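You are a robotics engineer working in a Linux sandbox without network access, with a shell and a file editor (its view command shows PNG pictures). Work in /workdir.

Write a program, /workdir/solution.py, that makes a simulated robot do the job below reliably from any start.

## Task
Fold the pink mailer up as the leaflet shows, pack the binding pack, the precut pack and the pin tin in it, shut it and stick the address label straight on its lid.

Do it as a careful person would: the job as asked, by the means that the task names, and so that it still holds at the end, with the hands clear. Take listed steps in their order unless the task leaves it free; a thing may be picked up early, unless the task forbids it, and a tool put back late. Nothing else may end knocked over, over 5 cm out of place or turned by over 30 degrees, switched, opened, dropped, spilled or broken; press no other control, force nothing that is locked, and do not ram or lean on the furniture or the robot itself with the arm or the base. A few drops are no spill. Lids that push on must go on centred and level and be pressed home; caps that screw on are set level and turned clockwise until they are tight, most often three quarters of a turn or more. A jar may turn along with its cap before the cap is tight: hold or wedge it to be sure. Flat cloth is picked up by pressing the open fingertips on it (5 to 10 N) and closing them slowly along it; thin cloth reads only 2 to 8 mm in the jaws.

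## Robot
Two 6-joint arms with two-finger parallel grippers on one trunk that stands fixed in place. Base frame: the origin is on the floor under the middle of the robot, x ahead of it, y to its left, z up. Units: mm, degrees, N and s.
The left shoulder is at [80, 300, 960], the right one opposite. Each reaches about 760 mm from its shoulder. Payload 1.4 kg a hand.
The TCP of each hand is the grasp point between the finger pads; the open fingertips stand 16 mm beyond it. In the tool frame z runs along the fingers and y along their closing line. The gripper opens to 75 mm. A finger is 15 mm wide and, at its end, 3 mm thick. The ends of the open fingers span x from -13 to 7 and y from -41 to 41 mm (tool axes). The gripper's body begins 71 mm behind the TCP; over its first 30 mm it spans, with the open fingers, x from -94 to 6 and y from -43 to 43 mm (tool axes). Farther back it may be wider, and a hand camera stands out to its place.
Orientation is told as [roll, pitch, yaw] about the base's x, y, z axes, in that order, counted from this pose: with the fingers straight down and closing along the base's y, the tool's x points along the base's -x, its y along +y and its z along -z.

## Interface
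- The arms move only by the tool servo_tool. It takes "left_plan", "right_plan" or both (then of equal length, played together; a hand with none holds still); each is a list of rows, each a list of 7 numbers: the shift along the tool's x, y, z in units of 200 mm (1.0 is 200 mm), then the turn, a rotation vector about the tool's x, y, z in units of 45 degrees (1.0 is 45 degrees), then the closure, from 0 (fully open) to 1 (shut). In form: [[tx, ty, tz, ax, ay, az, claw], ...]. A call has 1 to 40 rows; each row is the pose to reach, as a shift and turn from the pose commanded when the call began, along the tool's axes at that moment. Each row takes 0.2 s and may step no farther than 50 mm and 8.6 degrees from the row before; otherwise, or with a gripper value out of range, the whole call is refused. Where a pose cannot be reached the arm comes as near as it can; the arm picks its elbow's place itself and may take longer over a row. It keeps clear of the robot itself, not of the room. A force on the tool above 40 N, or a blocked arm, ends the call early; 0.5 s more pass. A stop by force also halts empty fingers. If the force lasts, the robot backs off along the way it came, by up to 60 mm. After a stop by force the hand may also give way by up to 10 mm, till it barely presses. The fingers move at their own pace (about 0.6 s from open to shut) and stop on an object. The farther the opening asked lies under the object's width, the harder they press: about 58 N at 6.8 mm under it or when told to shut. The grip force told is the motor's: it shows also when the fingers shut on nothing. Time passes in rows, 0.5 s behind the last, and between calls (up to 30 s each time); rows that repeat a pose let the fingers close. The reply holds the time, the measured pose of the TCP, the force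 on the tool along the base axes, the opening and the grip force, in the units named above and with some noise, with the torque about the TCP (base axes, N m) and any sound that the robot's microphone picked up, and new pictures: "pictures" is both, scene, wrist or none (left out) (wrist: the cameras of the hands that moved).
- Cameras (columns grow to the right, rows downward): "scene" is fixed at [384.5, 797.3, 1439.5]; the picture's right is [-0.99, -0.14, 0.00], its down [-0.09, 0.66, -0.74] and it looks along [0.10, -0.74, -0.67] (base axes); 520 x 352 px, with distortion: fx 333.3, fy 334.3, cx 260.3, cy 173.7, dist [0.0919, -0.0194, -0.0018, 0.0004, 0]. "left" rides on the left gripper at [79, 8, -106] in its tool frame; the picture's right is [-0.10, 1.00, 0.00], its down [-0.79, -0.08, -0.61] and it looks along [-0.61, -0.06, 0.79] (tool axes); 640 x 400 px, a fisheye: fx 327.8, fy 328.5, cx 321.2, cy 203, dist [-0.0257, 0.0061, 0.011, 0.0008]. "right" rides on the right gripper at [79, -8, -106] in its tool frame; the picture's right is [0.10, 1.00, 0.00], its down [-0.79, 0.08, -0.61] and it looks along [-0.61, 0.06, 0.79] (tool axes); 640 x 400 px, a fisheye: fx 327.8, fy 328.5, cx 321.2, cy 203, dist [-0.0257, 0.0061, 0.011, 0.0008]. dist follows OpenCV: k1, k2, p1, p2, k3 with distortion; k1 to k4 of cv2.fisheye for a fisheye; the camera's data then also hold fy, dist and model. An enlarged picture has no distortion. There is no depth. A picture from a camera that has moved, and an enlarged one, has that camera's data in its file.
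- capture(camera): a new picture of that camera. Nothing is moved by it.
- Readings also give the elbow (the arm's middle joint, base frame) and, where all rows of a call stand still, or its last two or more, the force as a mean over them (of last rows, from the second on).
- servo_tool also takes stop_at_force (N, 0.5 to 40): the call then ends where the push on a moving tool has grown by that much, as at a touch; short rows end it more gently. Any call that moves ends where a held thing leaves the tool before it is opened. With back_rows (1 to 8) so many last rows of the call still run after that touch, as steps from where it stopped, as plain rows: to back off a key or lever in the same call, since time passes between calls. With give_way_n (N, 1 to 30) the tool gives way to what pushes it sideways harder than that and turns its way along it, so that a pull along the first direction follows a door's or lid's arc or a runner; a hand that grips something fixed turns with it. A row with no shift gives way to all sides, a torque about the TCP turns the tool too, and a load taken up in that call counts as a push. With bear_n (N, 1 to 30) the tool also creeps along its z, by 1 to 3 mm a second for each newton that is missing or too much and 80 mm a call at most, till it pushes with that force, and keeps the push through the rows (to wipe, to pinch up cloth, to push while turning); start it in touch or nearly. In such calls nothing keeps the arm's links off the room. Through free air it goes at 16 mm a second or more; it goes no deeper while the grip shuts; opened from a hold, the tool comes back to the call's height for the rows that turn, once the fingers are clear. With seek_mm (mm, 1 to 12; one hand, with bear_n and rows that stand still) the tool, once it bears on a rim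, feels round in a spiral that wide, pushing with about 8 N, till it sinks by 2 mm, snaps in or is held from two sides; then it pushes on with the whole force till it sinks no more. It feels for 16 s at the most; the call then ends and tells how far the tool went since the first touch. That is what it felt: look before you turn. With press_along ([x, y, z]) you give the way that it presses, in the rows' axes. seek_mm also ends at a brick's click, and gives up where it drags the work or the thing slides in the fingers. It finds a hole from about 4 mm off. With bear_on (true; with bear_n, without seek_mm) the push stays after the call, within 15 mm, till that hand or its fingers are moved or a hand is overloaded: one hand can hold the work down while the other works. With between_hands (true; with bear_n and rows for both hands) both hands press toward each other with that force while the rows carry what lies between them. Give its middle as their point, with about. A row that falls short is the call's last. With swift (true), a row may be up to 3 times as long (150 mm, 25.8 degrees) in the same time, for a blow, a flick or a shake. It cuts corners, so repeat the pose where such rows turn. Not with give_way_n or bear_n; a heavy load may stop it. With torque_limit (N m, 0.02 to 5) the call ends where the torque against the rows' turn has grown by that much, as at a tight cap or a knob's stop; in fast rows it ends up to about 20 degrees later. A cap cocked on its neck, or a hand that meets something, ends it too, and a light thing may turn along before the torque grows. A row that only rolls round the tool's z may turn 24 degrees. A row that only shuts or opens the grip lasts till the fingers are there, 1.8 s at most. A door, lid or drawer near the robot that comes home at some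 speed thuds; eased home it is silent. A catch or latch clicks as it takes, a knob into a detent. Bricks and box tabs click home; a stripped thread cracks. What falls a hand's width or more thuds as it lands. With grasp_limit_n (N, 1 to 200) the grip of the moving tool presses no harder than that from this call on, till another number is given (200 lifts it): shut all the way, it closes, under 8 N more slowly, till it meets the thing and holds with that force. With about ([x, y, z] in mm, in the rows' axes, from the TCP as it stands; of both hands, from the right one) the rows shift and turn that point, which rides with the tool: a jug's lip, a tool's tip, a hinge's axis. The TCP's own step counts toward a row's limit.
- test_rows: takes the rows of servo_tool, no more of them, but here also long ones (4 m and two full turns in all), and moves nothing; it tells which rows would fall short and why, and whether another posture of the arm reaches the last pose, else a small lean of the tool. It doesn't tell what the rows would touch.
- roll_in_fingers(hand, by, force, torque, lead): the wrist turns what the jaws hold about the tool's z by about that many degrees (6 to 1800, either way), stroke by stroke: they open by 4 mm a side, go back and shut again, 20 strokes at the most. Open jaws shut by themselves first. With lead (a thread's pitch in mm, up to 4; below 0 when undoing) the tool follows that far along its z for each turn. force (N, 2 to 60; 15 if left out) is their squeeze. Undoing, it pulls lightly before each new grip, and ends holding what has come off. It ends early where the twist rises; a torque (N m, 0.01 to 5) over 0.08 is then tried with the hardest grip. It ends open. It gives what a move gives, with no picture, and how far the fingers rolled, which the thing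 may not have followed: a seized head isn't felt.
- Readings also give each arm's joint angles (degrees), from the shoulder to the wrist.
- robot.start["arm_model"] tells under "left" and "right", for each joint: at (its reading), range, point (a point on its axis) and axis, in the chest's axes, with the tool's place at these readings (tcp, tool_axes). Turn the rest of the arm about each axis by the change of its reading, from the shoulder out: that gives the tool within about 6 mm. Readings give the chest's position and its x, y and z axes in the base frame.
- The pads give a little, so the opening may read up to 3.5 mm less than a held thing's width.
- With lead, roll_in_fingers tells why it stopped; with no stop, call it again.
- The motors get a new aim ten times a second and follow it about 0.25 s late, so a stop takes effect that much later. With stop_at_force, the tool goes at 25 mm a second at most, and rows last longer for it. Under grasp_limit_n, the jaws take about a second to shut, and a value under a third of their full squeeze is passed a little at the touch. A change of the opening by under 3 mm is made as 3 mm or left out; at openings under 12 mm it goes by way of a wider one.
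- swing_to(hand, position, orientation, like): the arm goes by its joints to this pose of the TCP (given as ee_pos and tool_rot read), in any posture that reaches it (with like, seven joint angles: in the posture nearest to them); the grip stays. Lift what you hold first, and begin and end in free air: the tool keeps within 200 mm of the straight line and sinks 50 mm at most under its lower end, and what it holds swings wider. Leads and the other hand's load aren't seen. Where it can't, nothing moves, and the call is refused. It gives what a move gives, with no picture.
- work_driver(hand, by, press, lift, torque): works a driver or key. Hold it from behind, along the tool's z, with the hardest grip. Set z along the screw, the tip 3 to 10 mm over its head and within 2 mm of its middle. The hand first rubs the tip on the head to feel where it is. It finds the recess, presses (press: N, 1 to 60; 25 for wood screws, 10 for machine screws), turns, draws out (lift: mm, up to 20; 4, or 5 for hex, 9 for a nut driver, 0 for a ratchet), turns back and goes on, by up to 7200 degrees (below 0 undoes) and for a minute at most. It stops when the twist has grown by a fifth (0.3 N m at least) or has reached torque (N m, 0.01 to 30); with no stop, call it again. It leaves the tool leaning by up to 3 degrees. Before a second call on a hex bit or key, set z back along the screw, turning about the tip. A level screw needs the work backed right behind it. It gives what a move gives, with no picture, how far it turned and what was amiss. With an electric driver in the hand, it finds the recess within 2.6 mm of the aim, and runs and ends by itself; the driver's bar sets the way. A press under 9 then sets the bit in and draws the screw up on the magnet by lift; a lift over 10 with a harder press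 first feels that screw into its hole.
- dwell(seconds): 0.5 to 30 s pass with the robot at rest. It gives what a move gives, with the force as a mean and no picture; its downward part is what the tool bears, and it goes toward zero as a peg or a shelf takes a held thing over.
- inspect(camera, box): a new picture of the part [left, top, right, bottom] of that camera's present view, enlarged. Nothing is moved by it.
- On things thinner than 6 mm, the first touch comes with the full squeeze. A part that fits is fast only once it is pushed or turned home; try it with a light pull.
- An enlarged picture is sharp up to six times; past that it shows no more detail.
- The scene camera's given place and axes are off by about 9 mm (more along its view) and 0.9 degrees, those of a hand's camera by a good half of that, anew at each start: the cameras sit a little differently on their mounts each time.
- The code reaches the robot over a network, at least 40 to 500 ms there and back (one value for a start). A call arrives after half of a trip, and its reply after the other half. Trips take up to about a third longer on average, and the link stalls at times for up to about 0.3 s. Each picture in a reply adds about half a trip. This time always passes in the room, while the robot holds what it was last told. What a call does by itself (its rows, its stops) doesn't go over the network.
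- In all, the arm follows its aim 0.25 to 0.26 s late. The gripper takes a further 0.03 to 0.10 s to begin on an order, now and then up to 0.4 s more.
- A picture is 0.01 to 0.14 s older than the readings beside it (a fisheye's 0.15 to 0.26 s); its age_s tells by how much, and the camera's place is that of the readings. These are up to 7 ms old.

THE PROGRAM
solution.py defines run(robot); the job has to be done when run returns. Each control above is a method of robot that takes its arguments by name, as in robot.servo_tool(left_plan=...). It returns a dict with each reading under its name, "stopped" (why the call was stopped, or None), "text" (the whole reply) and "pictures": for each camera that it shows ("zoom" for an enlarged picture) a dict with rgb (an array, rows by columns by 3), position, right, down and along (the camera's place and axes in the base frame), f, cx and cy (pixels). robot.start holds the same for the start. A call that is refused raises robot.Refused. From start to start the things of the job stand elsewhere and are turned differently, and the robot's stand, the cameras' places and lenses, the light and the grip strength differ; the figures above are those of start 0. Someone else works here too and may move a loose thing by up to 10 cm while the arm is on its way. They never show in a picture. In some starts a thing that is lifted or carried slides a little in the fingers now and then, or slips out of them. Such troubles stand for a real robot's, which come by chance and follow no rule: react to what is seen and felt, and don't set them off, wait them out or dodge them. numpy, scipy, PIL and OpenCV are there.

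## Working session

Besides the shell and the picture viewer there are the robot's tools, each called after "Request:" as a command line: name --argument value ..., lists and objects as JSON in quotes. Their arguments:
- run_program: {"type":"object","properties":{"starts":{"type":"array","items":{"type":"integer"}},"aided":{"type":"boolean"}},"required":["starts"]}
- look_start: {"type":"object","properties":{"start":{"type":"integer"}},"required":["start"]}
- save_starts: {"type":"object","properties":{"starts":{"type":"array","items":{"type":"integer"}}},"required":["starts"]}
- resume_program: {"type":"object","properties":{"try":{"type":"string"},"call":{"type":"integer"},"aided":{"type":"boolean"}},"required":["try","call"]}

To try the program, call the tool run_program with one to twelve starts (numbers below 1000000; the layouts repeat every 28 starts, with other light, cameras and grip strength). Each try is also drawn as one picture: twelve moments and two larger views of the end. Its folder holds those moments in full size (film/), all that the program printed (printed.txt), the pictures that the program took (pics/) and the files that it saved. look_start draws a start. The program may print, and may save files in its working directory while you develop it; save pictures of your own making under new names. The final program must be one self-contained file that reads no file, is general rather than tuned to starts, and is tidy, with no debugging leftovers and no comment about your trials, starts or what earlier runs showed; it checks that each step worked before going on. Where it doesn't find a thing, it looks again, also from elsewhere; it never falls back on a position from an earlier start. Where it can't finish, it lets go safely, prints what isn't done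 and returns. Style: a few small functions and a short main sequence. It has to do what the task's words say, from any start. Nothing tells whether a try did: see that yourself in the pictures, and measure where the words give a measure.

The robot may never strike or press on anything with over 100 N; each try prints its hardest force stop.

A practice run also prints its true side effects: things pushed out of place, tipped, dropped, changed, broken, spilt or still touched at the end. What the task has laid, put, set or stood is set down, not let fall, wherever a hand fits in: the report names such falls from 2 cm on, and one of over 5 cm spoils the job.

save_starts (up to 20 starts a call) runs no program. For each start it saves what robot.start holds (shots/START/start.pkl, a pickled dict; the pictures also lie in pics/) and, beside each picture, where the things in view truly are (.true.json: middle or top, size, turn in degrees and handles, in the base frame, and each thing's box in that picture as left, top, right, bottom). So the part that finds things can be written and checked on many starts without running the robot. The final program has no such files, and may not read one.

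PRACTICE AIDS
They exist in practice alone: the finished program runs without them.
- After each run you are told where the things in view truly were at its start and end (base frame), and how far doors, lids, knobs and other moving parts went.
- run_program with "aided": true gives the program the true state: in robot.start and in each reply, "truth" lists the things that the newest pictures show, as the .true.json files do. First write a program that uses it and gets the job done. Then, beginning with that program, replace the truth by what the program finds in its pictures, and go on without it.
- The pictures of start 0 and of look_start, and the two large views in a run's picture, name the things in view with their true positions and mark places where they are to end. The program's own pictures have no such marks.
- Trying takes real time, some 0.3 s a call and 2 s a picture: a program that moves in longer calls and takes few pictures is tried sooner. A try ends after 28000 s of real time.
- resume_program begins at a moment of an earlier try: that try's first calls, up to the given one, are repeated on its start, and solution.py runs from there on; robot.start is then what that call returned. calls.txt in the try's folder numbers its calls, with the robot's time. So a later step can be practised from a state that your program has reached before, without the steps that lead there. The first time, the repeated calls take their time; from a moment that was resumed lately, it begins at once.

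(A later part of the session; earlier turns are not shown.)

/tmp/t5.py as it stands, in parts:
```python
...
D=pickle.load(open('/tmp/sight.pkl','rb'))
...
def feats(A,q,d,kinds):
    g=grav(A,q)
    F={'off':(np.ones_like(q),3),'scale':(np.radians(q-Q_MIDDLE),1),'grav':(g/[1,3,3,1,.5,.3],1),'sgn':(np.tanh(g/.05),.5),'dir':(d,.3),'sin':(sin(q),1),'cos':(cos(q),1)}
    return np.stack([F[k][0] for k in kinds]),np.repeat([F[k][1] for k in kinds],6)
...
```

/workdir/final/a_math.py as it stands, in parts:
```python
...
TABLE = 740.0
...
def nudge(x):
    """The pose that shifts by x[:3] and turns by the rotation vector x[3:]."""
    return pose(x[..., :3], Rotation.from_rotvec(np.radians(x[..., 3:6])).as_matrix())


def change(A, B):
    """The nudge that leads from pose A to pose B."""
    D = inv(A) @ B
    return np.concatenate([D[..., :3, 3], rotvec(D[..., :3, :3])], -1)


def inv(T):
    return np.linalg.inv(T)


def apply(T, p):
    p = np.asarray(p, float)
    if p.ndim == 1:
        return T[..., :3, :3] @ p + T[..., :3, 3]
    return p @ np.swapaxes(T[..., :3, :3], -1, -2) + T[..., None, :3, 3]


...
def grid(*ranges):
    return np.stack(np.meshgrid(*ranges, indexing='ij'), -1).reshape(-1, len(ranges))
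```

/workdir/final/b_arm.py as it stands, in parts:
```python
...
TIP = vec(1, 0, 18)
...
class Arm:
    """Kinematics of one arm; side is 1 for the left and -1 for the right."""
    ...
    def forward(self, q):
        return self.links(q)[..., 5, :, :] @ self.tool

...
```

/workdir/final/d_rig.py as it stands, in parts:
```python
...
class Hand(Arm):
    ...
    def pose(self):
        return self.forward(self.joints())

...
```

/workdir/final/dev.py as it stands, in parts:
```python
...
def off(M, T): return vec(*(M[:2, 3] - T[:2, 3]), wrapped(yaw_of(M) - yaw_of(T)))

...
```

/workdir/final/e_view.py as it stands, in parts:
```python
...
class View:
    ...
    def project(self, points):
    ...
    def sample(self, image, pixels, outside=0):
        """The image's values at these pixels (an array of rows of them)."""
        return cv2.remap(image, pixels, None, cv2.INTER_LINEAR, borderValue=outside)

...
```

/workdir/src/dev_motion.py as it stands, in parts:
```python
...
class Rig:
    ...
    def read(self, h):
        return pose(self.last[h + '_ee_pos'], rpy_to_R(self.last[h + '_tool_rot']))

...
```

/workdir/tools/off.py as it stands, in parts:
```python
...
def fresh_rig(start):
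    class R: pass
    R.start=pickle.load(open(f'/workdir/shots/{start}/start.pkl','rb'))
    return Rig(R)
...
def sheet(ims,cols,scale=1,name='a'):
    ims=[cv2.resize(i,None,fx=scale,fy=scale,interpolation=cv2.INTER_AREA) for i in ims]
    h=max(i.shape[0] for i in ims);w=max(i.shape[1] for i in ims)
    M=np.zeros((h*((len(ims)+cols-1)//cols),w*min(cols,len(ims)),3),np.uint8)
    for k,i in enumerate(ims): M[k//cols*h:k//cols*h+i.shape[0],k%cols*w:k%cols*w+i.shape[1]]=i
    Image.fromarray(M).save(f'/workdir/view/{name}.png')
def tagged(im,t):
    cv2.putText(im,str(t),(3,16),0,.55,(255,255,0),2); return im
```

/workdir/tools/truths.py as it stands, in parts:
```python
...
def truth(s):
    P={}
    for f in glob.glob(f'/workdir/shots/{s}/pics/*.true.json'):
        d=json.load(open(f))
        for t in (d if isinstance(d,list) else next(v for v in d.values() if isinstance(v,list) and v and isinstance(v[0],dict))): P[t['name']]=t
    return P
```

```bash
cd /workdir; cat exp/steps3.py exp/steps4.py exp/e29.py exp/e31.py exp/e32.py; cat final/dev.py tools/off.py tools/b.sh exp/f1.py
```

```text
def tuck_pose(C, a, r, dip, rake, slack, behind=1):
    R = axes(-C.dir(dip), y=C.dir(dip + 90)) @ rot((0, 1, 0), rake)
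    t = np.radians(a - dip)
    gap = float(np.clip(r * np.sin(t) + 2 + max(0, r * np.cos(t) * np.tan(np.radians(dip))) + slack, 20 if a < 90 else 0, 74))
    return at(C.arc(a, r, behind), R, vec(1, gap / 2, 18)), gap

def fold_tuck(g, peak=140, h='right', u=25, dip=-5, rake=-27):
    M0 = box.M; C = Crease(box.M, 'tuck', u, box.angles)
    angles = [0, 15, 30, 45, 60, 75, 90, 105, 120, 130, peak]
    P = lambda a, slack, behind=1: tuck_pose(C, a, np.interp(a, (0, 90), (44, 42)), dip, rake, slack, behind)
    path = [P(a, np.interp(a, (100, 130), (22, 0)), np.interp(a, (0, 90), (6, 1))) for a in angles]
    e0 = P(-20, 28); entry = [(pose(box.D(90, 0, 0)) @ e0[0], e0[1]), e0]
    audit('tuck', h, [(*p, {}) for p in entry]); audit('tuck', h, [(*p, {'tuck': a}) for p, a in zip(path, angles)])
    route(g, h, entry[0][0], claw=1 - entry[0][1] / 75)
    go(g, h, *entry, step=20)
    f = None; rides = OTHER[h], g.true(OTHER[h])
    for k in range(0, len(path), 3):
        f = steer(g, h, [(*p, [C.dir(a + 90), C.dir(a)]) for p, a in zip(path[k:k + 3], angles[k:k + 3])], f, limit=6, rides=rides, tol=4); observe(g, f'tuck {angles[k:k + 3][-1]}', tuck=peak); box.M = M0
    need('tuck', 110, 180)
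    g.call('dwell', seconds=30)
    leave = [P(peak - 20, 22), P(95, 25), P(70, 25)]
    go(g, h, *leave, (backed(leave[-1][0], 30), 70), step=15); observe(g, 'free', tuck=84)

def lid_finger(l, tilt, gap, back, u=35, rake=-18):
    """The rear finger on the lid's outside."""
    p = apply(box.F('lid', lid=l), (u, 235.1 - back, -0.5))
    R = rot(box.D(1, 0, 0), tilt) @ axes(-UP, y=-box.D(0, 1, 0)) @ rot((0, 1, 0), rake)
    return at(p, R, vec(1, -gap / 2, 18))

def shut(g, h='right', u=25):
    M0 = box.M; l0 = box.angles['lid']; t0 = box.angles['tuck']
    def P(l, a, r, tilt, slack, behind=1):
        return tuck_pose(Crease(M0, 'tuck', u, {**box.angles, 'lid': l}), a, r, tilt - l, -18, slack, behind)
    first = P(l0, t0, 36, 16, 18, 6)
    route(g, h, lifted(first[0], 25), claw=1 - first[1] / 75)
    go(g, h, first, step=15, hold=1); observe(g, 'astride'); box.M = M0
    f = None
    for l, a, r, tilt, slack in [(l0 + 3, 95, 36, 14, 12), (l0 + 9, 110, 36, 11, 7), (10, 118, 36, 8, 3), (21, 118, 36, 6, 0), (33, 118, 35, 6, 0), (45, 118, 34, 17, 0), (55, 117, 33, 28, 0), (62, 116, 32, 36, 0), (68, 115, 31, 42, 0)]:
        T, gap = P(l, a, r, tilt, slack); audit(f'{l} gap {gap:.0f}', h, [(T, gap, {'lid': l, 'tuck': a})])
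        f = steer(g, h, [(T, gap, XYZ)], f, limit=3, tol=3, step=8); observe(g, f'lid {l} tuck {a} gap {g.last[h + "_finger_gap"]}', lid=l); box.M = M0
        if not DRY and g.parts['pink mailer']['tilt'] > 8: raise Abort()
    need("lid", 62, 90); need('tuck', 100, 140)
    for l, tilt, gap, back in [(70, 30, 39, 27), (73, 20, 46, 27), (77, 12, 52, 27), (83, 3, 55, 27), (90, 0, 55, 27)]:
        T = lid_finger(l, tilt, gap, back, u); e = vec(1, -gap / 2, 18); audit(f'{l}', h, [(T, gap, {'lid': l, 'tuck': 100})])
        f = steer(g, h, [(T, gap, XYZ)], f, limit=3, point=e, tol=3, step=8); observe(g, f'lid {l}', lid=l); box.M = M0
    for F in (4, 8, 14):
        go(g, h, (load(h, T, (0, 0, -F), e), 55), hold=2); observe(g, f'press {F}'); box.M = M0
    go(g, h, T, lifted(T, 60), step=15); observe(g, 'off')
    g.call('dwell', seconds=30); observe(g, 'later')
def label(g, tag):
    observe(g, tag)
    if DRY: return
    t = g.parts['address label']; say('    label', t['centre'], t['yaw'], t['tilt'], t['size'], t['foot_top_z'], 'in box', apply(inv(box.M), t['centre']), t['yaw'] - box.yaw, 'feeder', g.parts['label feeder']['centre'])

def shove(g, h, M1):
    R = lambda M: M[:3, :3] @ lean(90 + 50, 0)
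    T = lambda M: at(apply(M, (0, 0, 62)), R(M))
    route(g, h, lifted(T(box.M), 40), claw=0)
    go(g, h, T(box.M), load(h, T(box.M), (0, 0, -5)), step=10)
    go(g, h, *[load(h, T(between(box.M, M1, t)), (0, 0, -5)) for t in np.linspace(0.1, 1, 10)], step=10, hold=1)
    go(g, h, T(M1), lifted(T(M1), 50), step=15); box.M = M1; observe(g, 'shoved')

def take_label(g, tilt=60, roll=90, h='right'):
    t = g.parts['address label']; F = pose(t['centre'], rot(UP, t['yaw']))
    T = at(apply(F, (0, -31, 0)), lean(t['yaw'] + 90, tilt, roll)); back = pose(-35 * F[:3, 1])
    route(g, h, lifted(back @ T, 45), claw=1 - 26 / 75)
    go(g, h, back @ T, step=15); reach(g, h, back @ T); reach(g, h, T); g.rep(h, 'at label'); g.call('capture', camera=h)
    T1 = g.true(h, g.cmd[h])
    go(g, h, (T1, 0), hold=6, grasp_limit_n=25); g.rep(h, 'gripped'); label(g, 'gripped'); g.call('capture', camera=h)
    for d in (10, 25, 50):
        go(g, h, lifted(pose(-0.4 * d * F[:3, 1]) @ T1, d), step=6, hold=1); g.rep(h, f'up {d}'); label(g, 'up')
    g.call('capture', camera=h)

def stick_label(g, tilt=60, roll=90, h='right', o='left'):
    M0 = box.M
    def T(z, tl, v=None):
        v = 45 - 76 * np.cos(np.arcsin(min(z, 60) / 76)) if v is None else v
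        return at(apply(M0, (0, v, 62 + z)), lean(box.yaw + 90, tl, roll))
    route(g, h, T(85, tilt, -20), held=80); reach(g, h, T(55, tilt, -20)); label(g, 'over'); g.call('capture', camera=h); g.call('capture', camera=o)
    for z, tl in ((42, tilt), (35, tilt), (27, tilt), (20, tilt), (13, tilt), (7, tilt)):
        reach(g, h, T(z, tl)); label(g, f'z {z}')
    P = lambda u, v: at(apply(M0, (u, v, 62)), lean(box.yaw + 30, 15, 0))
    route(g, o, lifted(P(0, 25), 50), claw=1); go(g, o, P(0, 25), load(o, P(0, 25), (0, 0, -6)), step=10, hold=2); label(g, 'pressed')
    T1 = g.true(h, g.cmd[h])
    go(g, h, (T1, 6), hold=3); label(g, 'opened'); g.call('capture', camera=h)
    for d, e in ((10, 0), (22, 0), (28, 30), (28, 80)): go(g, h, pose(box.D(e, -d, e / 3)) @ T1, step=6, hold=1); g.rep(h); label(g, f'out {d}')
    route(g, h, at((350, -300, 900), lean(0, 20)))
    go(g, o, P(0, 25), lifted(P(0, 25), 20), step=10)
    for u, v in ((0, 0), (0, -30), (18, -35), (-18, -35), (18, 35), (-18, 35)):
        go(g, o, lifted(P(u, v), 20), P(u, v), load(o, P(u, v), (0, 0, -6)), step=10, hold=2); go(g, o, P(u, v), lifted(P(u, v), 20), step=10)
    go(g, o, lifted(P(0, 0), 70), hold=3); label(g, 'done'); g.call('capture', camera=o)
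RESUME = (50, 445)
def main(g):
    box.G = side_grip('left'); carry(g, 'left', MM(400, 0, -60)); drop_wall(g, 'left'); observe(g, 'carried')
    a = np.radians(12)
    T = hold_pose(box.F('lid'), (-60, 165), (np.cos(a), -np.sin(a)), -1); clamp(g, 'left', T, back=95); M = MM(402, 0, -90)
    T = swing_lid(g, 'left', T, [(box.M, -10), (M, 15)]); observe(g, 'raised')
    fold_tuck(g)
    route(g, 'right', at((400, -260, 900), lean(20, 20)))
    swing_lid(g, 'left', T, [(box.M, -8)]); observe(g, 'upright')
    wrap(g, 'right', 'right wing', 174, 18, 12, 1, 150)
    a = np.radians(20)
    clamp(g, 'right', hold_pose(box.F('tuck'), (24, 252), (-np.sin(a), -np.cos(a)), 1), back=55)
    unclamp(g, 'left', back=95); observe(g, 'free')
    wrap(g, 'left', 'left wing', 174, 18, 12, 1, 150)
    route(g, 'left', at((400, 380, 900), lean(0, 10)))
    unclamp(g, 'right', back=55); observe(g, 'free')
    shut(g)
RESUME = (55, 602)
def main(g):
    h = 'right'
    route(g, 'left', at((330, 420, 900), lean(0, 10)))
    route(g, h, at((500, -120, 900), lean(0, 20)), claw=0); go(g, h, g.true(h, g.cmd[h]), hold=3)
    g.call('capture', camera=h); g.call('inspect', camera=h, box=[200, 0, 440, 200])
    route(g, h, at((520, -190, 830), lean(40, 50)), claw=0); go(g, h, g.true(h, g.cmd[h]), hold=3)
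    g.call('capture', camera=h); g.call('inspect', camera=h, box=[200, 50, 440, 250])
    g.call('inspect', camera='scene', box=[60, 50, 230, 220]); g.call('inspect', camera='scene', box=[230, 100, 320, 180])
    route(g, 'left', at((560, 170, 950), lean(0, 50)), claw=0); go(g, 'left', g.true('left', g.cmd['left']), hold=3)
    g.call('capture', camera='left'); g.call('inspect', camera='left', box=[160, 200, 480, 400])
RESUME = (55, 602)
B = [230, 110, 370, 250]
def main(g):
    take_label(g); stick_label(g)

# ======== development harness (not part of the final program) ========
import pickle, glob, time, traceback, os, json
np.set_printoptions(precision=1, suppress=True, linewidth=220)
LOGF = None
def say(*a):
    global LOGF
    LOGF = LOGF or open('out.txt', 'w')
    print(*a, file=LOGF, flush=True)

TNAMES = {'front wall': 'front', 'back wall': 'back', 'tuck flap': 'tuck', 'lid': 'lid'}
for s_ in ('left', 'right'):
    TNAMES.update({s_ + ' outer wall': s_ + ' outer', s_ + ' wall top': s_ + ' top', s_ + ' inner wall': s_ + ' inner', s_ + ' front ear': s_ + ' front ear', s_ + ' back ear': s_ + ' back ear', s_ + ' lid wing': s_ + ' wing'})

class Dev:
    n = 0; truth = {}; fresh = {}; log = []; rig = None; looks = []

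_call = Rig.call
def dev_call(self, tool, **kw):
    Dev.n += 1; Dev.rig = self
    r = _call(self, tool, **kw)
    for t in r.get('truth') or []:
        k = t['name'].replace('pink mailer ', ''); Dev.truth[k] = t; Dev.fresh[k] = Dev.n
    odd = {k: r[k] for k in r if r[k] is not None and (k in ('heard', 'stopped') or 'out of reach' in k or 'leant' in k)}
    if odd: say(f'   [{Dev.n}] ***', str(odd)[:200])
    Dev.log.append((Dev.n, tool, {k: v for k, v in kw.items() if 'plan' not in k}, {k: v for k, v in r.items() if k not in ('pictures', 'text')}, {h.name: (h.aim.copy(), h.gap) for h in self.hands}))
    return r
Rig.call = dev_call

_photograph = photograph
def photograph(rig, camera, reply):
    v = _photograph(rig, camera, reply)
    v.note = dict(n=Dev.n, camera=camera, T=v.T.copy(), tint=rig.tints[camera], hands=[(h.joints(), h.opening()) for h in rig.hands])
    return v

def true_box():
    m = Dev.truth.get('pink mailer')
    if not m: return None, {}
    return lying(*m['centre'][:2], m['yaw']), {TNAMES[k]: t['now'] for k, t in Dev.truth.items() if k in TNAMES}

def off(M, T): return vec(*(M[:2, 3] - T[:2, 3]), wrapped(yaw_of(M) - yaw_of(T)))

class Pickler(pickle.Pickler):
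    def persistent_id(self, o):
        if o is Dev.rig.robot: return 'robot'
        if isinstance(o, type) and globals().get(o.__name__) is o and o.__name__ != 'Rotation': return o.__name__
class Unpickler(pickle.Unpickler):
    def persistent_load(self, k): return self.robot if k == 'robot' else globals()[k]

def checkpoint(rig, k):
    rig.reply = {a: b for a, b in rig.reply.items() if a != 'pictures'}
    with open(f'state{Dev.n}.pkl', 'wb') as f: Pickler(f).dump((rig, k, Dev.n, Dev.truth, Dev.fresh))

def run(robot):
    t0 = time.process_time(); first = 0
    if RESUME:
        u = Unpickler(open(glob.glob(f'/workdir/runs/{RESUME[0]:03d}_start{RESUME[1]}')[0] + f'/state{RESUME[2]}.pkl', 'rb')); u.robot = robot
        rig, first, Dev.n, Dev.truth, Dev.fresh = u.load()
    else:
        rig = Rig(robot)
    Dev.rig = rig
    for t in robot.start.get('truth') or []: Dev.truth[t['name'].replace('pink mailer ', '')] = t
    try:
        for k, (name, step) in enumerate(STEPS):
            if k < first: continue
            step(rig)
            say(f'== {k} {name} done: call {Dev.n} t={rig.reply["time_s"]:.0f} cpu={time.process_time() - t0:.0f}')
            checkpoint(rig, k + 1)
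            if name == UNTIL: break
    except Exception as e:
        say(f'== FAILED in {name} at call {Dev.n}:', repr(e), [f'{f.name}:{f.lineno}' for f in traceback.extract_tb(e.__traceback__)][1:])
    finally:
        pickle.dump((Dev.log, Dev.looks), open('log.pkl', 'wb'))

RESUME = UNTIL = None
# offline helpers: rebuild rigs / views from a run folder
import sys; sys.path.insert(0,'/workdir')
import solution as S
from solution import *
from PIL import Image
exec(open('/workdir/tools/truths.py').read())
np.set_printoptions(precision=2,suppress=True,linewidth=200)
def rdir(run,start): return f'/workdir/runs/{run:03d}_start{start}'
def pic(d,n):
    log=pickle.load(open(d+'/log.pkl','rb'))[0]; ns=[e[0] for e in log if e[1] in('capture','inspect')]
    fs=sorted(glob.glob(f'{d}/pics/*.png'),key=lambda f:int(os.path.basename(f).split('_')[0]))
    f=fs[ns.index(n)-len(ns)]
    p=json.load(open(f[:-4]+'.json')); p['rgb']=np.array(Image.open(f).convert('RGB'))
    return p
def fresh_rig(start):
    class R: pass
    R.start=pickle.load(open(f'/workdir/shots/{start}/start.pkl','rb'))
    return Rig(R)
def state(run,start,n):
    u=Unpickler(open(f'{rdir(run,start)}/state{n}.pkl','rb')); u.robot=None
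    return u.load()
def shots(run,start,rig,lo=0,hi=1e9):
    d=rdir(run,start); log=pickle.load(open(d+'/log.pkl','rb'))[0]
    for n,tool,kw,r,aims in log:
        if 'left_ee_pos' in r: rig.reply=r
        if tool in('capture','inspect') and lo<=n<=hi:
            yield n,kw['camera'],S._photograph(rig,kw['camera'],{'pictures':{'p':pic(d,n)}}),r
def overlay(v,edges=None,scale=1):
    im=v.rgb.copy(); im[v.open<.5]=im[v.open<.5]*.6+(0,0,70)
    im=cv2.resize(im,None,fx=scale,fy=scale)
    if edges is not None and len(edges.index):
        for p,f,o in zip(v.project(edges.points),edges.found,edges.outer):
            cv2.circle(im,np.int32((p+.5)*scale).tolist(),1,((0,255,0) if o else (0,255,255)) if f else ((255,0,0) if o else (255,160,0)),-1)
    return im[::-1,::-1].copy() if v.fisheye else im
def sheet(ims,cols,scale=1,name='a'):
    ims=[cv2.resize(i,None,fx=scale,fy=scale,interpolation=cv2.INTER_AREA) for i in ims]
    h=max(i.shape[0] for i in ims);w=max(i.shape[1] for i in ims)
    M=np.zeros((h*((len(ims)+cols-1)//cols),w*min(cols,len(ims)),3),np.uint8)
    for k,i in enumerate(ims): M[k//cols*h:k//cols*h+i.shape[0],k%cols*w:k%cols*w+i.shape[1]]=i
    Image.fromarray(M).save(f'/workdir/view/{name}.png')
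def tagged(im,t):
    cv2.putText(im,str(t),(3,16),0,.55,(255,255,0),2); return im
#!/bin/bash
# dev build: final parts + harness + overrides
cd /workdir; cat final/[a-z]_*.py final/dev.py "$@" > solution.py; python3 -m pyflakes solution.py 2>/dev/null | head; python3 -c "import solution"
def cal_test(rig):
    for h in rig.hands: h.rest()
    find_blank(rig); say('found', off(rig.box.M, true_box()[0]))
    for count in (6, 14):
        calibrate(rig, count); say('cal', len(rig.sightings), off(rig.box.M, true_box()[0]), '\n', rig.left.flaws, '\n', rig.right.flaws, rig.scene_flaws)
    views = [scene_view(rig)]
    for h in rig.hands:
        views += [look_from(h, 300 * h.side, 0), look_from(h, 60 * h.side, 25 * h.side)]; h.rest()
    Dev.looks.append([v.note for v in views])
STEPS = [('cal', cal_test)]
```

```bash
cd /workdir; cat src/dev3.py src/dev4.py; cat /tmp/t5.py /tmp/t6.py
```

```text
class Abort(Exception): pass

def way(g, paths, step=30.0, turn=7.0, hold=0, **kw):
    """paths: hand -> list of (true pose, gap mm or None); equal lengths."""
    hands = list(paths)
    prev = {h: (g.cmd[h], g.claw[h]) for h in hands}
    seq = {h: [] for h in hands}
    for k in range(len(paths[hands[0]])):
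        goal = {h: (g.rd(h, paths[h][k][0]), prev[h][1] if paths[h][k][1] is None else 1 - paths[h][k][1] / 75) for h in hands}
        n = 1
        for h in hands:
            D = inv(prev[h][0]) @ goal[h][0]
            n = max(n, int(np.ceil(max(np.linalg.norm(D[:3, 3]) / step, np.linalg.norm(rotvec(D[:3, :3])) / turn))))
        for h in hands:
            D = inv(prev[h][0]) @ goal[h][0]
            rv = np.radians(rotvec(D[:3, :3]))
            seq[h] += [(prev[h][0] @ pose(D[:3, 3] * i / n, Rotation.from_rotvec(rv * i / n).as_matrix()), prev[h][1] + (goal[h][1] - prev[h][1]) * i / n) for i in range(1, n + 1)]
        prev = goal
    for h in hands:
        seq[h] += [seq[h][-1]] * hold
    for a in range(0, len(seq[hands[0]]), 40):
        plans = {}
        for h in hands:
            plans[h + '_plan'] = [[float(v) for v in (*(inv(g.cmd[h]) @ T)[:3, 3] / 200, *rotvec((inv(g.cmd[h]) @ T)[:3, :3]) / 45, np.clip(c, 0, 1))] for T, c in seq[h][a:a + 40]]
            g.cmd[h], g.claw[h] = seq[h][a:a + 40][-1]
        r = g.call('servo_tool', **plans, **kw)
        short = [k + ': ' + str(r[k]) for k in r if 'out of reach' in k or 'short' in k]
        if r['stopped'] and 'held thing left' in r['stopped']:
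            say('  (', r['stopped'][:70], ')')
            for h in SIDE: g.cmd[h] = g.read(h)
            return way(g, {h: paths[h][-1:] for h in hands}, step, turn, hold, **kw)
        if r['stopped'] or short:
            say('  STOPPED', r['stopped'], short); raise Abort()
    return r

def go(g, h, *items, **kw):
    return way(g, {h: [i if isinstance(i, tuple) else (i, None) for i in items]}, **kw)

def lifted(T, dz):
    return pose(T[:3, 3] + (0, 0, dz), T[:3, :3])

def backed(T, d):
    return T @ pose((0, 0, -d))

def press(g, h, T, force=15, gap=0):
    g.ttravel(h, lifted(T, 70), claw=1 - gap / 75)
    go(g, h, lifted(T, 15), step=20)
    go(g, h, T, load(h, T, (0, 0, -force)), step=10, hold=1)

def unpress(g, h, T, up=70):
    go(g, h, T, lifted(T, 15), lifted(T, up), step=20)

def slide(g, h, M0, M1, spot, yaw0, force=8, tilt=0):
    turn = (rotvec(M1[:3, :3] @ M0[:3, :3].T)[2] + 180) % 360 - 180
    p0, p1 = apply(M0, (*spot, 2)), apply(M1, (*spot, 2))
    Ts = [at(p0 + (p1 - p0) * t, lean(yaw0 + turn * t, tilt)) for t in np.linspace(0, 1, 21)]
    press(g, h, Ts[0], force, 75)
    drag = unit(p1 - p0 + 1e-6) * 0.45 * force
    go(g, h, *[load(h, T, drag + (0, 0, -force)) for T in Ts], load(h, Ts[-1], (0, 0, -force)), step=15, hold=1)
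    g.rep(h, 'slid')
    unpress(g, h, Ts[-1])

class Crease:
    """x: outward along the flat flap, y: towards the side it folds to."""
    def __init__(self, M, name, along=0, angles={}):
        parent, point, w, _ = PANELS[name]
        F = M @ panel_poses(angles)[parent]
        p = vec(*point, 1) + along * vec(abs(w[1]), abs(w[0]), 0)
        self.o, self.x, self.y = apply(F, p), F[:3, :3] @ vec(*w, 0), F[:3, 2]
        self.az = np.degrees(np.arctan2(-self.x[1], -self.x[0]))
    def dir(self, a):
        return self.x * np.cos(np.radians(a)) + self.y * np.sin(np.radians(a))
    def p(self, x, y):
        return self.o + self.x * x + self.y * y
    def arc(self, a, r, behind=0):
        return self.o + self.dir(a) * r - self.dir(a + 90) * behind

def flick(g, h, C, L, roll, top=55, gap=30):
    R = lean(C.az, 7, roll); e = low_point(R, gap)
    A = lambda p: at(p, R, e)
    arc = lambda a, N, f: load(h, A(C.arc(a, L, 1)), -N * C.dir(a) + f * C.dir(a + 90), e)
    g.ttravel(h, A(C.p(L + 8, 70)), claw=1 - gap / 75)
    go(g, h, A(C.p(L + 8, 14)), step=20)
    go(g, h, load(h, A(C.p(L + 8, -1)), (0, 0, -1.5), e), step=8)
    go(g, h, arc(0, 7, -1.5), step=8, hold=1); g.rep(h, 'pushed', e)
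    go(g, h, *[arc(a, 6, 1) for a in range(0, top + 1, 5)]); g.rep(h, 'up', e); g.look('flick', None, h)
    go(g, h, A(C.arc(top - 12, L + 20)), A(C.p(L + 25, L * 0.7)), step=12, hold=1); g.look('off', None, h)

def slide2(g, M0, M1, spots, force=6, mu=0.5, tilt=20):
    turn = (rotvec(M1[:3, :3] @ M0[:3, :3].T)[2] + 180) % 360 - 180
    mid = vec(*np.mean(list(spots.values()), 0), 0)
    c0, c1 = apply(M0, mid), apply(M1, mid)
    Ms = [pose(c0 + (c1 - c0) * t, rot(UP, turn * t) @ M0[:3, :3]) @ pose(-mid) for t in np.linspace(0, 1, 21)]
    R = {h: lean(-50 * SIDE[h], tilt) for h in SIDE}
    Ts = {h: [at(apply(M, (*spots[h], 2)), R[h]) for M in Ms] for h in SIDE}
    for h in SIDE: g.ttravel(h, lifted(Ts[h][0], 60), claw=1)
    way(g, {h: [(lifted(Ts[h][0], 15), 0)] for h in SIDE}, step=20)
    way(g, {h: [(Ts[h][0], 0), (load(h, Ts[h][0], (0, 0, -force)), 0)] for h in SIDE}, step=10, hold=1)
    g.look('pressed', None, 'left')
    way(g, {h: [(load(h, b, unit(b[:3, 3] - a[:3, 3]) * mu * force + (0, 0, -force)), 0) for a, b in zip(Ts[h], Ts[h][1:])] for h in SIDE}, step=20, hold=1)
    for h in SIDE: g.rep(h, 'slid'); say('   wanted', apply(Ts[h][-1], TIP))
    way(g, {h: [(load(h, Ts[h][-1], (0, 0, -force)), 0), (Ts[h][-1], 0), (lifted(Ts[h][-1], 15), 0), (lifted(Ts[h][-1], 70), 0)] for h in SIDE}, step=20)

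def run(robot):
    g = Rig2(robot, START)
    if RESUME: resume(g, *RESUME)
    try:
        main(g)
    except Abort:
        say('ABORT')
    finally:
        g.save()

START, RESUME, B = 19, None, [160, 100, 400, 340]

# ---- believed state + dry run ----
class Box:
    M = None
    angles = {}
    def W(self, *p): return apply(self.M, p)
    def D(self, *p): return self.M[:3, :3] @ vec(*p)
    @property
    def yaw(self): return np.degrees(np.arctan2(self.M[1, 0], self.M[0, 0]))
    def F(self, name, **over): return self.M @ panel_poses({**self.angles, **over})[name]
box = Box()
NAMES = {'front wall': 'front', 'back wall': 'back', 'tuck flap': 'tuck', 'lid': 'lid'}
for s_ in ('left', 'right'):
    NAMES.update({s_ + ' outer wall': s_ + ' outer', s_ + ' wall top': s_ + ' top', s_ + ' inner wall': s_ + ' inner', s_ + ' front ear': s_ + ' front ear', s_ + ' back ear': s_ + ' back ear', s_ + ' lid wing': s_ + ' wing'})
DRY = False

def MM(x, y, yaw): return pose((x, y, 740), rot(UP, yaw))

def sync(g):
    box.M = g.M(); box.angles = {NAMES[k]: t['now'] for k, t in g.parts.items() if k in NAMES}

def observe(g, tag='', cam='scene', **expect):
    if DRY:
        box.angles = {**box.angles, **{k.replace('_', ' '): v for k, v in expect.items()}}
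        return
    r = g.call('inspect', camera='scene', box=B) if cam == 'scene' else g.call('capture', camera=cam)
    sync(g)
    m = g.parts['pink mailer']
    seen = {NAMES.get(t['name'][12:]) for t in r.get('truth') or []}
    box.seen = seen
    short = lambda k: ''.join(w[0] for w in k.split()) if ' ' in k else k
    say(f'[{g.n}] {tag}', [int(c) for c in m['centre']], int(m['yaw']), 'tilt', m['tilt'], ' '.join(f'{short(k)}{"" if k in seen else "?"}={v:.0f}' for k, v in box.angles.items() if abs(v) > 2.5 and (abs(v - 90) > 3.5 or k.split()[-1] in ('wing', 'tuck', 'lid'))) + g.__dict__.pop('steered', ''))

def hold_pose(F, point, into, flip=1):
    """Tool pose with the jaws about a panel (frame F, flat coordinates), tip at point, pointing along into."""
    return at(apply(F, (*point, 1)), F[:3, :3] @ axes(vec(*into, 0), y=vec(0, 0, flip)))

def about(p, axis, deg):
    R = rot(axis, deg)
    return pose(p - R @ p, R)

def gaps(g, h, tag='', **over):
    if DRY: say('   gaps', tag, h, card_gaps(h, g.true(h, g.cmd[h]), 75 * (1 - g.claw[h]), box.M, {**box.angles, **{k.replace('_', ' '): v for k, v in over.items()}}))

class Fake:
    def __init__(self, start): self.start = start; self.g = None
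    def reply(self):
        r = dict(self.start, stopped=None, pictures={}, truth=[])
        for h in SIDE:
            r[h + '_ee_pos'] = self.g.cmd[h][:3, 3]; r[h + '_tool_rot'] = R_to_rpy(self.g.cmd[h][:3, :3])
        return r
    def servo_tool(self, **kw):
        Ts = {}
        n = max(len(kw.get(h + '_plan', [])) for h in SIDE)
        for h in SIDE:
            rows = [pose(vec(*r[:3]) * 200, Rotation.from_rotvec(np.radians(vec(*r[3:6]) * 45)).as_matrix()) for r in kw.get(h + '_plan', [])]
            Ts[h] = [self.g.cmd[h] @ inv(rows[-1]) @ D for D in rows] if rows else [self.g.cmd[h]] * n
        s = ''
        for h in SIDE:
            if h + '_plan' in kw:
                q, m = min((ik(h, T) for T in Ts[h]), key=lambda e: e[1]); st = min(stand_gap(h, T) for T in Ts[h])
                if m < 7: s += f' {h} ik {m:.0f} q={np.round(q)}'
                if st < 20: s += f' {h} stand {st:.0f}'
        ag = min(arm_gap(a, b) for a, b in zip(Ts['left'], Ts['right']))
        if ag < 20: s += f' arms {ag:.0f}'
        if s: say(f'   !! [{self.g.n}] line {[f.lineno for f in __import__("traceback").extract_stack() if f.filename == "EXP"]}' + s)
        return self.reply()
    def __getattr__(self, name): return lambda **kw: self.reply()

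def run(robot):
    g = Rig2(robot, START)
    if isinstance(robot, Fake): robot.g = g
    if RESUME: resume(g, *RESUME)
    if 'pink mailer' in g.parts: sync(g)
    try:
        main(g)
    except Abort:
        say('ABORT')
    finally:
        if not DRY: g.save()

def audit(tag, h, items, skip=()):
    """items: (pose, gap, angles) -> least gaps per panel over a path (dry run only)."""
    if not DRY: return
    least = {}
    for T, gap, over in items:
        for k, v in card_gaps(h, T, gap, over.get('M', box.M), {**box.angles, **{k: v for k, v in over.items() if k != 'M'}}, 10).items():
            least[k] = tuple(min(a, b) for a, b in zip(v, least.get(k, v)))
    say('   audit', tag, h, least)

def compliance(h, T, point=TIP):
    P_, A_, _ = joint_frames(h, ik(h, T)[0])
    J = np.cross(A_, apply(T, point) - P_)
    return J.T @ (J / STIFF[:, None]) / 1000

def steer(g, h, items, F=None, limit=10, gain=0.7, point=TIP, extra=None, tol=99, rides=None, **kw):
    """items: (pose, gap, directions); the push along these directions grows until the tip keeps up."""
    f = np.zeros(len(items[0][2])) if F is None else np.array(F, float)
    for k, (T, gap, D) in enumerate(items):
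        D = np.array(D)
        now = (lambda: g.true(rides[0]) @ inv(rides[1]) @ T) if rides else (lambda: T)
        for _ in range(4):
            go(g, h, (load(h, now(), f @ D + (0 if extra is None else extra[k]), point), gap), **kw)
            e = D @ (apply(now(), point) - g.tip(h, point))
            if DRY: break
            f = f + gain * np.linalg.solve(D @ compliance(h, T, point) @ D.T, e)
            f *= min(1, limit / (np.linalg.norm(f) + 1e-9))
            if np.linalg.norm(e) < tol: break
    g.steered = f' e{e} f{f}'
    return f

def need(name, lo, hi):
    if not DRY and name in box.seen and not lo <= box.angles[name] <= hi: say('  NEED', name, lo, hi); raise Abort()
exec(open('/workdir/tools/off.py').read())
D=pickle.load(open('/tmp/sight.pkl','rb'))
MASS=[(1,(80,0,1092),1.0),(2,(50,0,1346),0.9),(3,(0,0,1520),0.75),(5,None,0.75)]
def grav(A,q):
    L=A.links(q); tau=np.zeros(q.shape)
    ax=(L[...,:3,:3]@A.axes[:,:,None])[...,0]; org=(L[...,:3,:3]@A.points[:,:,None])[...,0]+L[...,:3,3]
    for k,c,m in MASS:
        p=apply(L[:,k],A.mount+c) if c else apply(L[:,5]@A.tool,vec(-36,0,-90))
        t=(ax*np.cross((p[:,None]-org)/1000,(0,0,-9.81*m))).sum(-1); t[:,k+1:]=0; tau+=t
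    return tau
def feats(A,q,d,kinds):
    g=grav(A,q)
    F={'off':(np.ones_like(q),3),'scale':(np.radians(q-Q_MIDDLE),1),'grav':(g/[1,3,3,1,.5,.3],1),'sgn':(np.tanh(g/.05),.5),'dir':(d,.3),'sin':(sin(q),1),'cos':(cos(q),1)}
    return np.stack([F[k][0] for k in kinds]),np.repeat([F[k][1] for k in kinds],6)
for kinds in (['off'],['off','scale'],['off','grav'],['off','scale','grav'],['off','scale','dir'],['off','scale','sgn'],['off','sin','cos']):
  print(kinds)
  for s,(M,rows) in D.items():
    out=[]
    for free in (0,1):
        P=[]
        for side in (1,-1):
            R=[r for r in rows if r['side']==side]; A=Arm(side); q=np.array([r['q'] for r in R])
            P.append((A,q,*feats(A,q,np.array([r['dir'] for r in R]),kinds),R[0]['cam'],np.array([r['seen'] for r in R]),np.array([np.linalg.cholesky(inv(r['cov']+np.diag(np.repeat([.3,.05],3)**2))).T for r in R])))
        n=6*len(kinds)+6
        def res(x,raw=False):
            B=M@nudge(vec(x[-3],x[-2],0,0,0,x[-1])); o=[];pr=[]
            for k,(A,q,F,sp,C,seen,W) in enumerate(P):
                y=x[k*n:k*n+n]; T=A.forward(q+(F*y[:-6].reshape(-1,1,6)).sum(0)); cam=T@C@nudge(y[-6:])
                o.append(apply(cam@seen@inv(B)@T,TIP)-apply(T,TIP) if raw else (W@change(seen,inv(cam)@B)[...,None])[...,0]); pr+=[y[:-6]/sp,y[-6:]/np.repeat([3,.7],3)]
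            return np.vstack(o) if raw else np.r_[np.vstack(o).ravel(),*pr,x[-3:]/([50,50,10] if free else [.4,.4,.3])]
        o=least_squares(res,np.zeros(2*n+3)); sd=np.sqrt(np.diag(inv(o.jac.T@o.jac)))[-3:]
        out.append(f'chi2 {2*o.cost:4.0f} tip {res(o.x,True).std(0)} blank {M[:2,:2]@o.x[-3:-1]} {o.x[-1]:.2f}'+(f' sd {sd}' if free else ''))
    print('  ',s,len(rows)*6,' | '.join(out))
exec(open('/tmp/t5.py').read().split('for kinds in')[0])
def trial(kinds,mode,show=False):
  print(kinds,mode)
  for s,(M,rows) in D.items():
        P=[]
        for side in (1,-1):
            R=[r for r in rows if r['side']==side]; A=Arm(side); q=np.array([r['q'] for r in R])
            P.append((A,q,*feats(A,q,np.array([r['dir'] for r in R]),kinds),R[0]['cam'],np.array([r['seen'] for r in R]),np.array([np.linalg.cholesky(inv(r['cov']+np.diag(np.repeat([.3,.05],3)**2))).T for r in R])))
        n=6*len(kinds)+6
        def res(x,raw=False):
            o=[];pr=[]; G=pose((0,0,960))@nudge(x[-6:])@pose((0,0,-960)); pr.append(x[-6:]/([20,20,20,2,2,2] if 'body' in mode else [20,20,.01,.01,.01,2]))
            for k,(A,q,F,sp,C,seen,W) in enumerate(P):
                y=x[k*n:k*n+n]; b=x[2*n+6*k:2*n+6*k+6]; Mo=pose(A.mount+(60,0,900)); pr.append(b/([5,5,5,1,1,1] if 'mount' in mode else [.01]*6))
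                T=G@Mo@nudge(b)@inv(Mo)@A.forward(q+(F*y[:-6].reshape(-1,1,6)).sum(0)); cam=T@C@nudge(y[-6:])
                o.append(np.c_[apply(M@inv(seen)@inv(cam)@T,TIP)-apply(T,TIP),rotvec((M@inv(seen)@inv(cam))[:,:3,:3])] if raw else (W@change(seen,inv(cam)@M)[...,None])[...,0]); pr+=[y[:-6]/sp,y[-6:]/np.repeat([3,.7],3)]
            return np.vstack(o) if raw else np.r_[np.vstack(o).ravel(),*pr]
        o=least_squares(res,np.zeros(2*n+18))
        print('  ',s,f'chi2 {2*o.cost:4.0f} tip {res(o.x,True).std(0)} body {o.x[-6:].round(1)}',o.x[-18:-6].round(1) if 'mount' in mode else '')
        if show: print('      ',o.x[:n].round(1),'\n      ',o.x[n:2*n].round(1))
trial(['off'],'body'); trial(['off'],'body mount'); trial(['off','scale'],'body'); trial(['off','scale','dir'],'body mount');trial(['off','grav','dir','sgn'],'body',True)
```

```bash
cd /workdir; cat > /tmp/t7.py <<'EOF'
exec(open('/tmp/t5.py').read().split('for kinds in')[0])
def trial(kinds,show=False):
  print(kinds)
  for s,(M,rows) in D.items():
        P=[]
        for side in (1,-1):
            R=[r for r in rows if r['side']==side]; A=Arm(side); q=np.array([r['q'] for r in R])
            P.append((A,q,*feats(A,q,np.array([r['dir'] for r in R]),kinds),R[0]['cam'],np.array([r['seen'] for r in R]),np.array([np.linalg.cholesky(inv(r['cov']+np.diag(np.repeat([.3,.05],3)**2))).T for r in R])))
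        n=6*len(kinds)+6
        def res(x,raw=False,use=None):
            o=[];pr=[]; G=pose((0,0,960))@nudge(x[-6:])@pose((0,0,-960)); pr.append(x[-6:]/[20,20,20,2,2,2])
            for k,(A,q,F,sp,C,seen,W) in enumerate(P):
                y=x[k*n:k*n+n]
                T=G@A.forward(q+(F*y[:-6].reshape(-1,1,6)).sum(0)); cam=T@C@nudge(y[-6:])
                o.append(apply(M@inv(seen)@inv(cam)@T,TIP)-apply(T,TIP) if raw else (W@change(seen,inv(cam)@M)[...,None])[...,0]); pr+=[y[:-6]/sp,y[-6:]/np.repeat([3,.7],3)]
            return np.vstack(o) if raw else np.r_[np.vstack(o)[use].ravel(),*pr]
        N=len(rows); out=[]
        for f in range(3):
            use=np.arange(N)%3!=f
            o=least_squares(lambda x:res(x,use=use),np.zeros(2*n+6),max_nfev=6); out.append(res(o.x,True)[~use])
        o=least_squares(lambda x:res(x,use=np.ones(N,bool)),o.x,max_nfev=6)
        print('  ',s,N,f'cv rms {np.sqrt((np.vstack(out)**2).mean(0))} body {o.x[-6:].round(1)}')
        if show: print('      ',o.x[:n].round(1),'\n      ',o.x[n:2*n].round(1))
trial(['off']); trial(['off','scale']); trial(['off','grav'],True); trial(['off','grav','sgn']); trial(['off','grav','scale']); trial(['off','grav','sgn','dir'])
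EOF
time python3 /tmp/t7.py
```

```text
['off']
   1 40 cv rms [0.88 1.13 0.93] body [-0.1  4.8 -0.9 -0.  -0.5 -0.3]
   5 39 cv rms [1.19 1.75 0.97] body [-16.1  -1.   -0.6   0.2  -0.8   1.1]
   11 39 cv rms [1.18 1.3  1.07] body [ 3.   3.1 -2.3 -0.  -0.7 -0.5]
   19 40 cv rms [1.37 1.23 1.09] body [-14.    0.6  -1.8   0.3  -0.7  -0.5]
['off', 'scale']
   1 40 cv rms [0.93 0.86 0.81] body [ 1.8  3.9 -1.9 -0.1 -0.7 -0.5]
   5 39 cv rms [0.88 1.35 1.04] body [-11.2  -2.1  -3.4   0.1  -1.2   0.7]
   11 39 cv rms [0.92 1.04 0.91] body [ 6.5  4.1 -6.5  0.1 -1.  -0.5]
   19 40 cv rms [0.92 1.03 1.05] body [-9.3  1.3 -4.4  0.3 -1.  -0. ]
['off', 'grav']
   1 40 cv rms [0.89 0.98 0.77] body [ 1.6  4.3 -1.4 -0.1 -0.8 -0.3]
       [-0.4 -0.2  0.   0.  -1.8 -1.6  0.   0.2  0.1  0.7  0.7 -0.7 -1.7 -1.1  4.1 -0.   0.   0.4] 
       [ 0.2  0.1  0.4  0.5  0.8 -0.8 -0.   0.2 -0.2  0.3  0.3  0.4  0.6  2.   1.4 -0.3  0.2 -0. ]
   5 39 cv rms [1.12 1.46 1.05] body [-12.5  -1.2  -3.9   0.1  -1.2   1. ]
       [ 0.8 -0.9  0.2 -4.4 -0.7  5.1 -0.   0.3  0.5  0.5  0.9 -0.2  1.1  3.5 12.8  0.4  0.3 -0.2] 
       [-0.9 -0.9  0.6 -2.1  0.3  0.3  0.   0.3  0.1  0.5  0.6  0.1 -1.4 -1.4 -1.7  0.2 -0.6 -0.2]
   11 39 cv rms [1.03 1.14 0.76] body [ 5.9  3.5 -5.5  0.1 -1.1 -0.5]
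       [-0.8 -0.4  0.3  2.  -2.  -0.2 -0.   0.3 -0.   0.6  0.5 -0.1 -2.5 -0.1 -2.7 -0.4  0.2  0.5] 
       [ 0.5 -1.   1.4  0.7  0.4  2.  -0.   0.3 -0.1  0.4  0.3  0.4  1.3  3.2  0.6 -0.3  0.2  0.1]
   19 40 cv rms [1.25 1.06 0.98] body [-10.6   0.7  -4.1   0.3  -1.   -0.3]
       [-0.9 -0.6  0.5 -2.6 -1.5  0.7 -0.   0.2  0.2  0.5  0.5 -0.   3.3  1.9  4.3 -0.9  0.7  0.1] 
       [ 1.2 -0.8 -0.3 -3.1  1.6  0.7  0.   0.3  0.2  0.6  0.6 -0.4 -2.   0.9  1.5 -0.   0.5  0.8]
['off', 'grav', 'sgn']
   1 40 cv rms [0.85 1.02 0.77] body [ 1.7  4.2 -1.2 -0.1 -0.8 -0.3]
   5 39 cv rms [1.19 1.48 1.07] body [-12.5  -1.4  -3.7   0.1  -1.1   1.1]
   11 39 cv rms [1.01 1.06 0.75] body [ 6.2  3.7 -6.1  0.  -1.1 -0.5]
   19 40 cv rms [1.28 1.16 0.92] body [-10.4   0.5  -4.2   0.3  -1.1  -0.3]
['off', 'grav', 'scale']
   1 40 cv rms [0.87 0.94 0.77] body [ 1.5  4.  -1.4 -0.1 -0.8 -0.5]
   5 39 cv rms [1.   1.35 1.  ] body [-11.9  -1.7  -3.    0.1  -1.2   0.7]
   11 39 cv rms [0.95 1.11 0.88] body [ 6.4  3.6 -4.9  0.1 -1.1 -0.5]
   19 40 cv rms [0.87 1.03 0.96] body [-9.7  1.  -3.4  0.3 -1.1  0. ]
['off', 'grav', 'sgn', 'dir']
   1 40 cv rms [0.78 0.82 0.75] body [ 1.3  4.4 -2.  -0.1 -0.8 -0.3]
   5 39 cv rms [1.04 1.24 1.07] body [-13.4  -1.3  -4.3   0.1  -1.    1.1]
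   11 39 cv rms [0.91 1.   0.78] body [ 5.8  3.5 -6.7  0.  -1.  -0.4]
   19 40 cv rms [1.19 1.15 0.91] body [-11.3   0.8  -4.1   0.3  -1.   -0.3]
real	0m16.995s
user	0m28.141s
sys	0m0.189s
```

```bash
cd /workdir; cat tools/truths.py; cat > /tmp/top.py <<'EOF'
exec(open('/workdir/tools/off.py').read())
ims=[]
for s in range(0,28):
    rig=fresh_rig(s); v=rig.scene
    P=grid(np.arange(900,100,-4.),np.arange(650,-650,-4.),[TABLE]).reshape(200,-1,3)
    ims.append(tagged(v.sample(v.rgb,v.project(P)),s))
sheet(ims,5,1,'a')
EOF
python3 /tmp/top.py
```

```text
import pickle,json,glob
def truth(s):
    P={}
    for f in glob.glob(f'/workdir/shots/{s}/pics/*.true.json'):
        d=json.load(open(f))
        for t in (d if isinstance(d,list) else next(v for v in d.values() if isinstance(v,list) and v and isinstance(v[0],dict))): P[t['name']]=t
    return P
```

View /workdir/view/a.png

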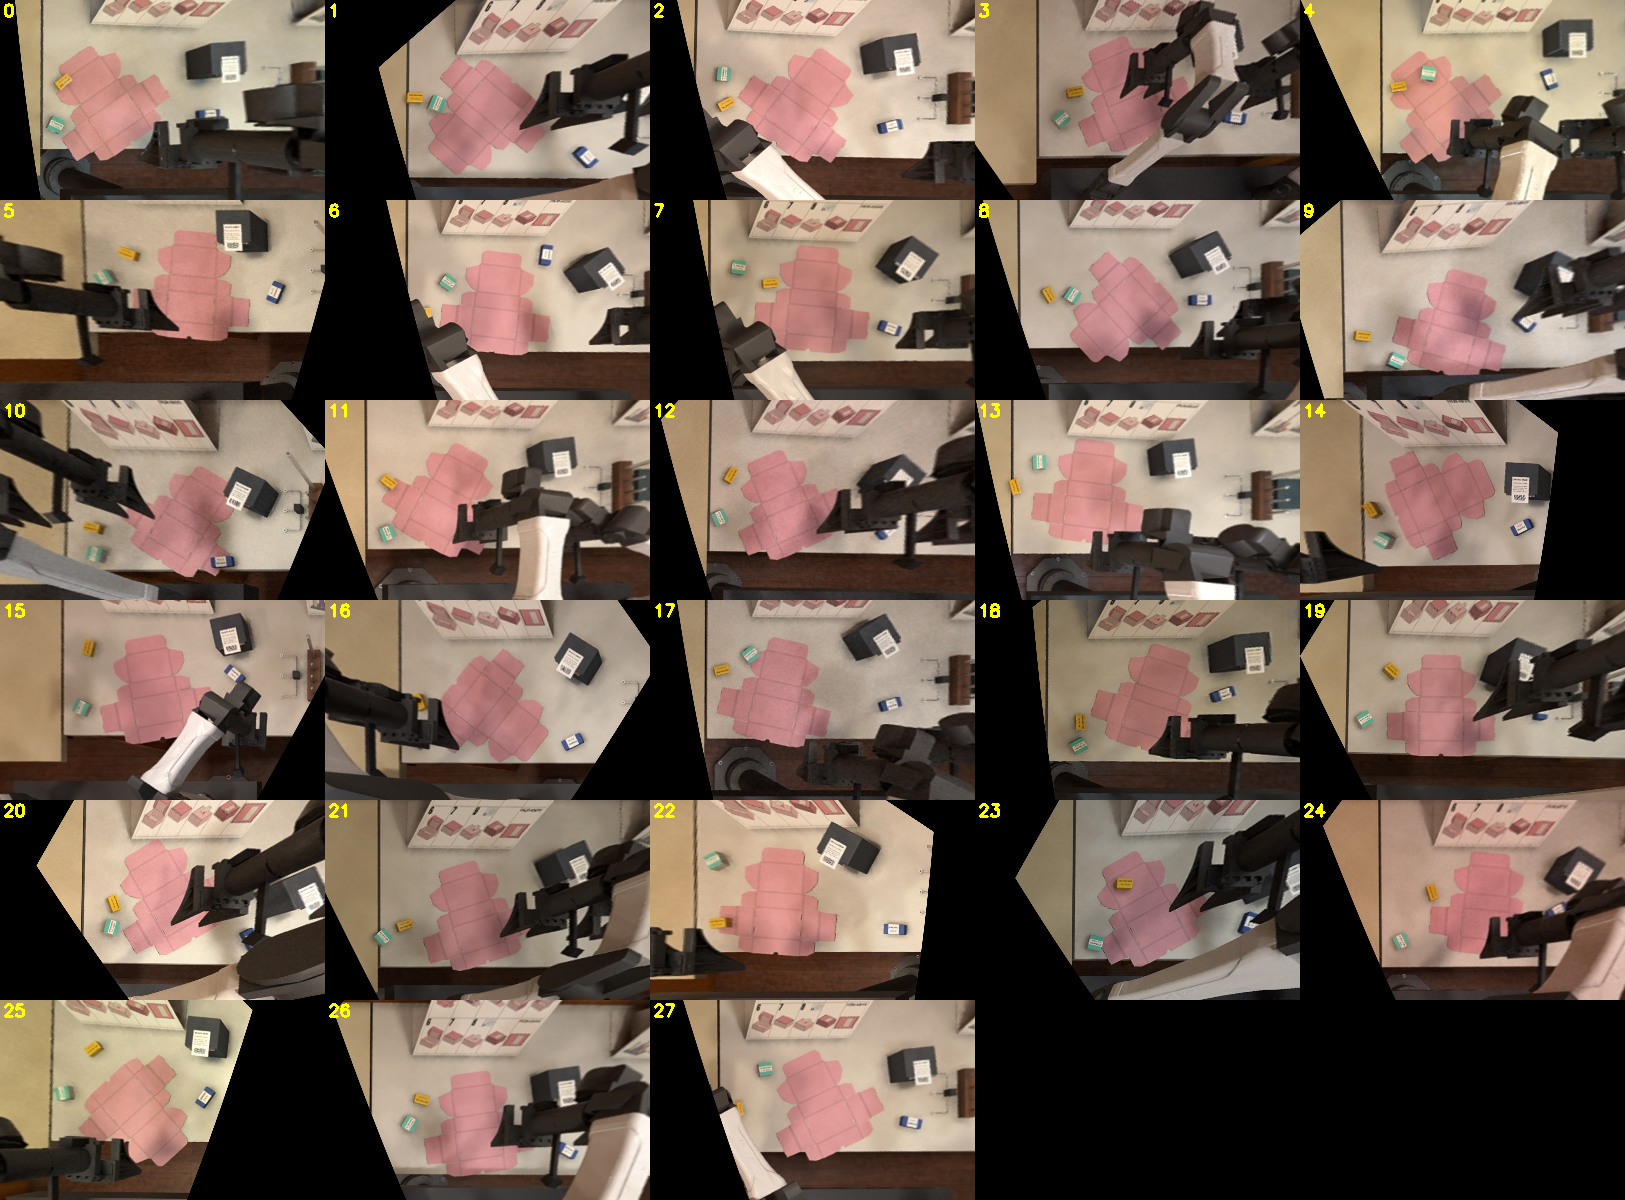

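```bash
cd /workdir; cat > /tmp/v1.py <<'EOF'
exec(open('/workdir/tools/off.py').read())
ims=[]
for s in (1,5,11,19):
    rig=fresh_rig(s)
    ims.append(rig.robot.start['pictures']['left']['rgb'][::-1,::-1].copy())
for s in (14,3):
    rig=fresh_rig(s)
    ims.append(rig.robot.start['pictures']['left']['rgb'][::-1,::-1].copy())
sheet(ims,3,.8,'a')
print([ (k,v['centre'],v['size']) for k,v in truth(14).items() if 'mailer ' not in k])
EOF
python3 /tmp/v1.py
```

```text
[('pink mailer', [495.0, 171.0, 741.0], [186.0, 117.0, 2.0]), ('binding pack', [400.0, -237.0, 748.0], [80.0, 40.0, 16.0]), ('precut pack', [354.0, 319.0, 748.0], [52.0, 52.0, 17.0]), ('pin tin', [478.0, 367.0, 748.0], [60.0, 36.0, 16.0]), ('address label', [523.0, -287.0, 815.0], [60.0, 90.0, 0.0])]
```

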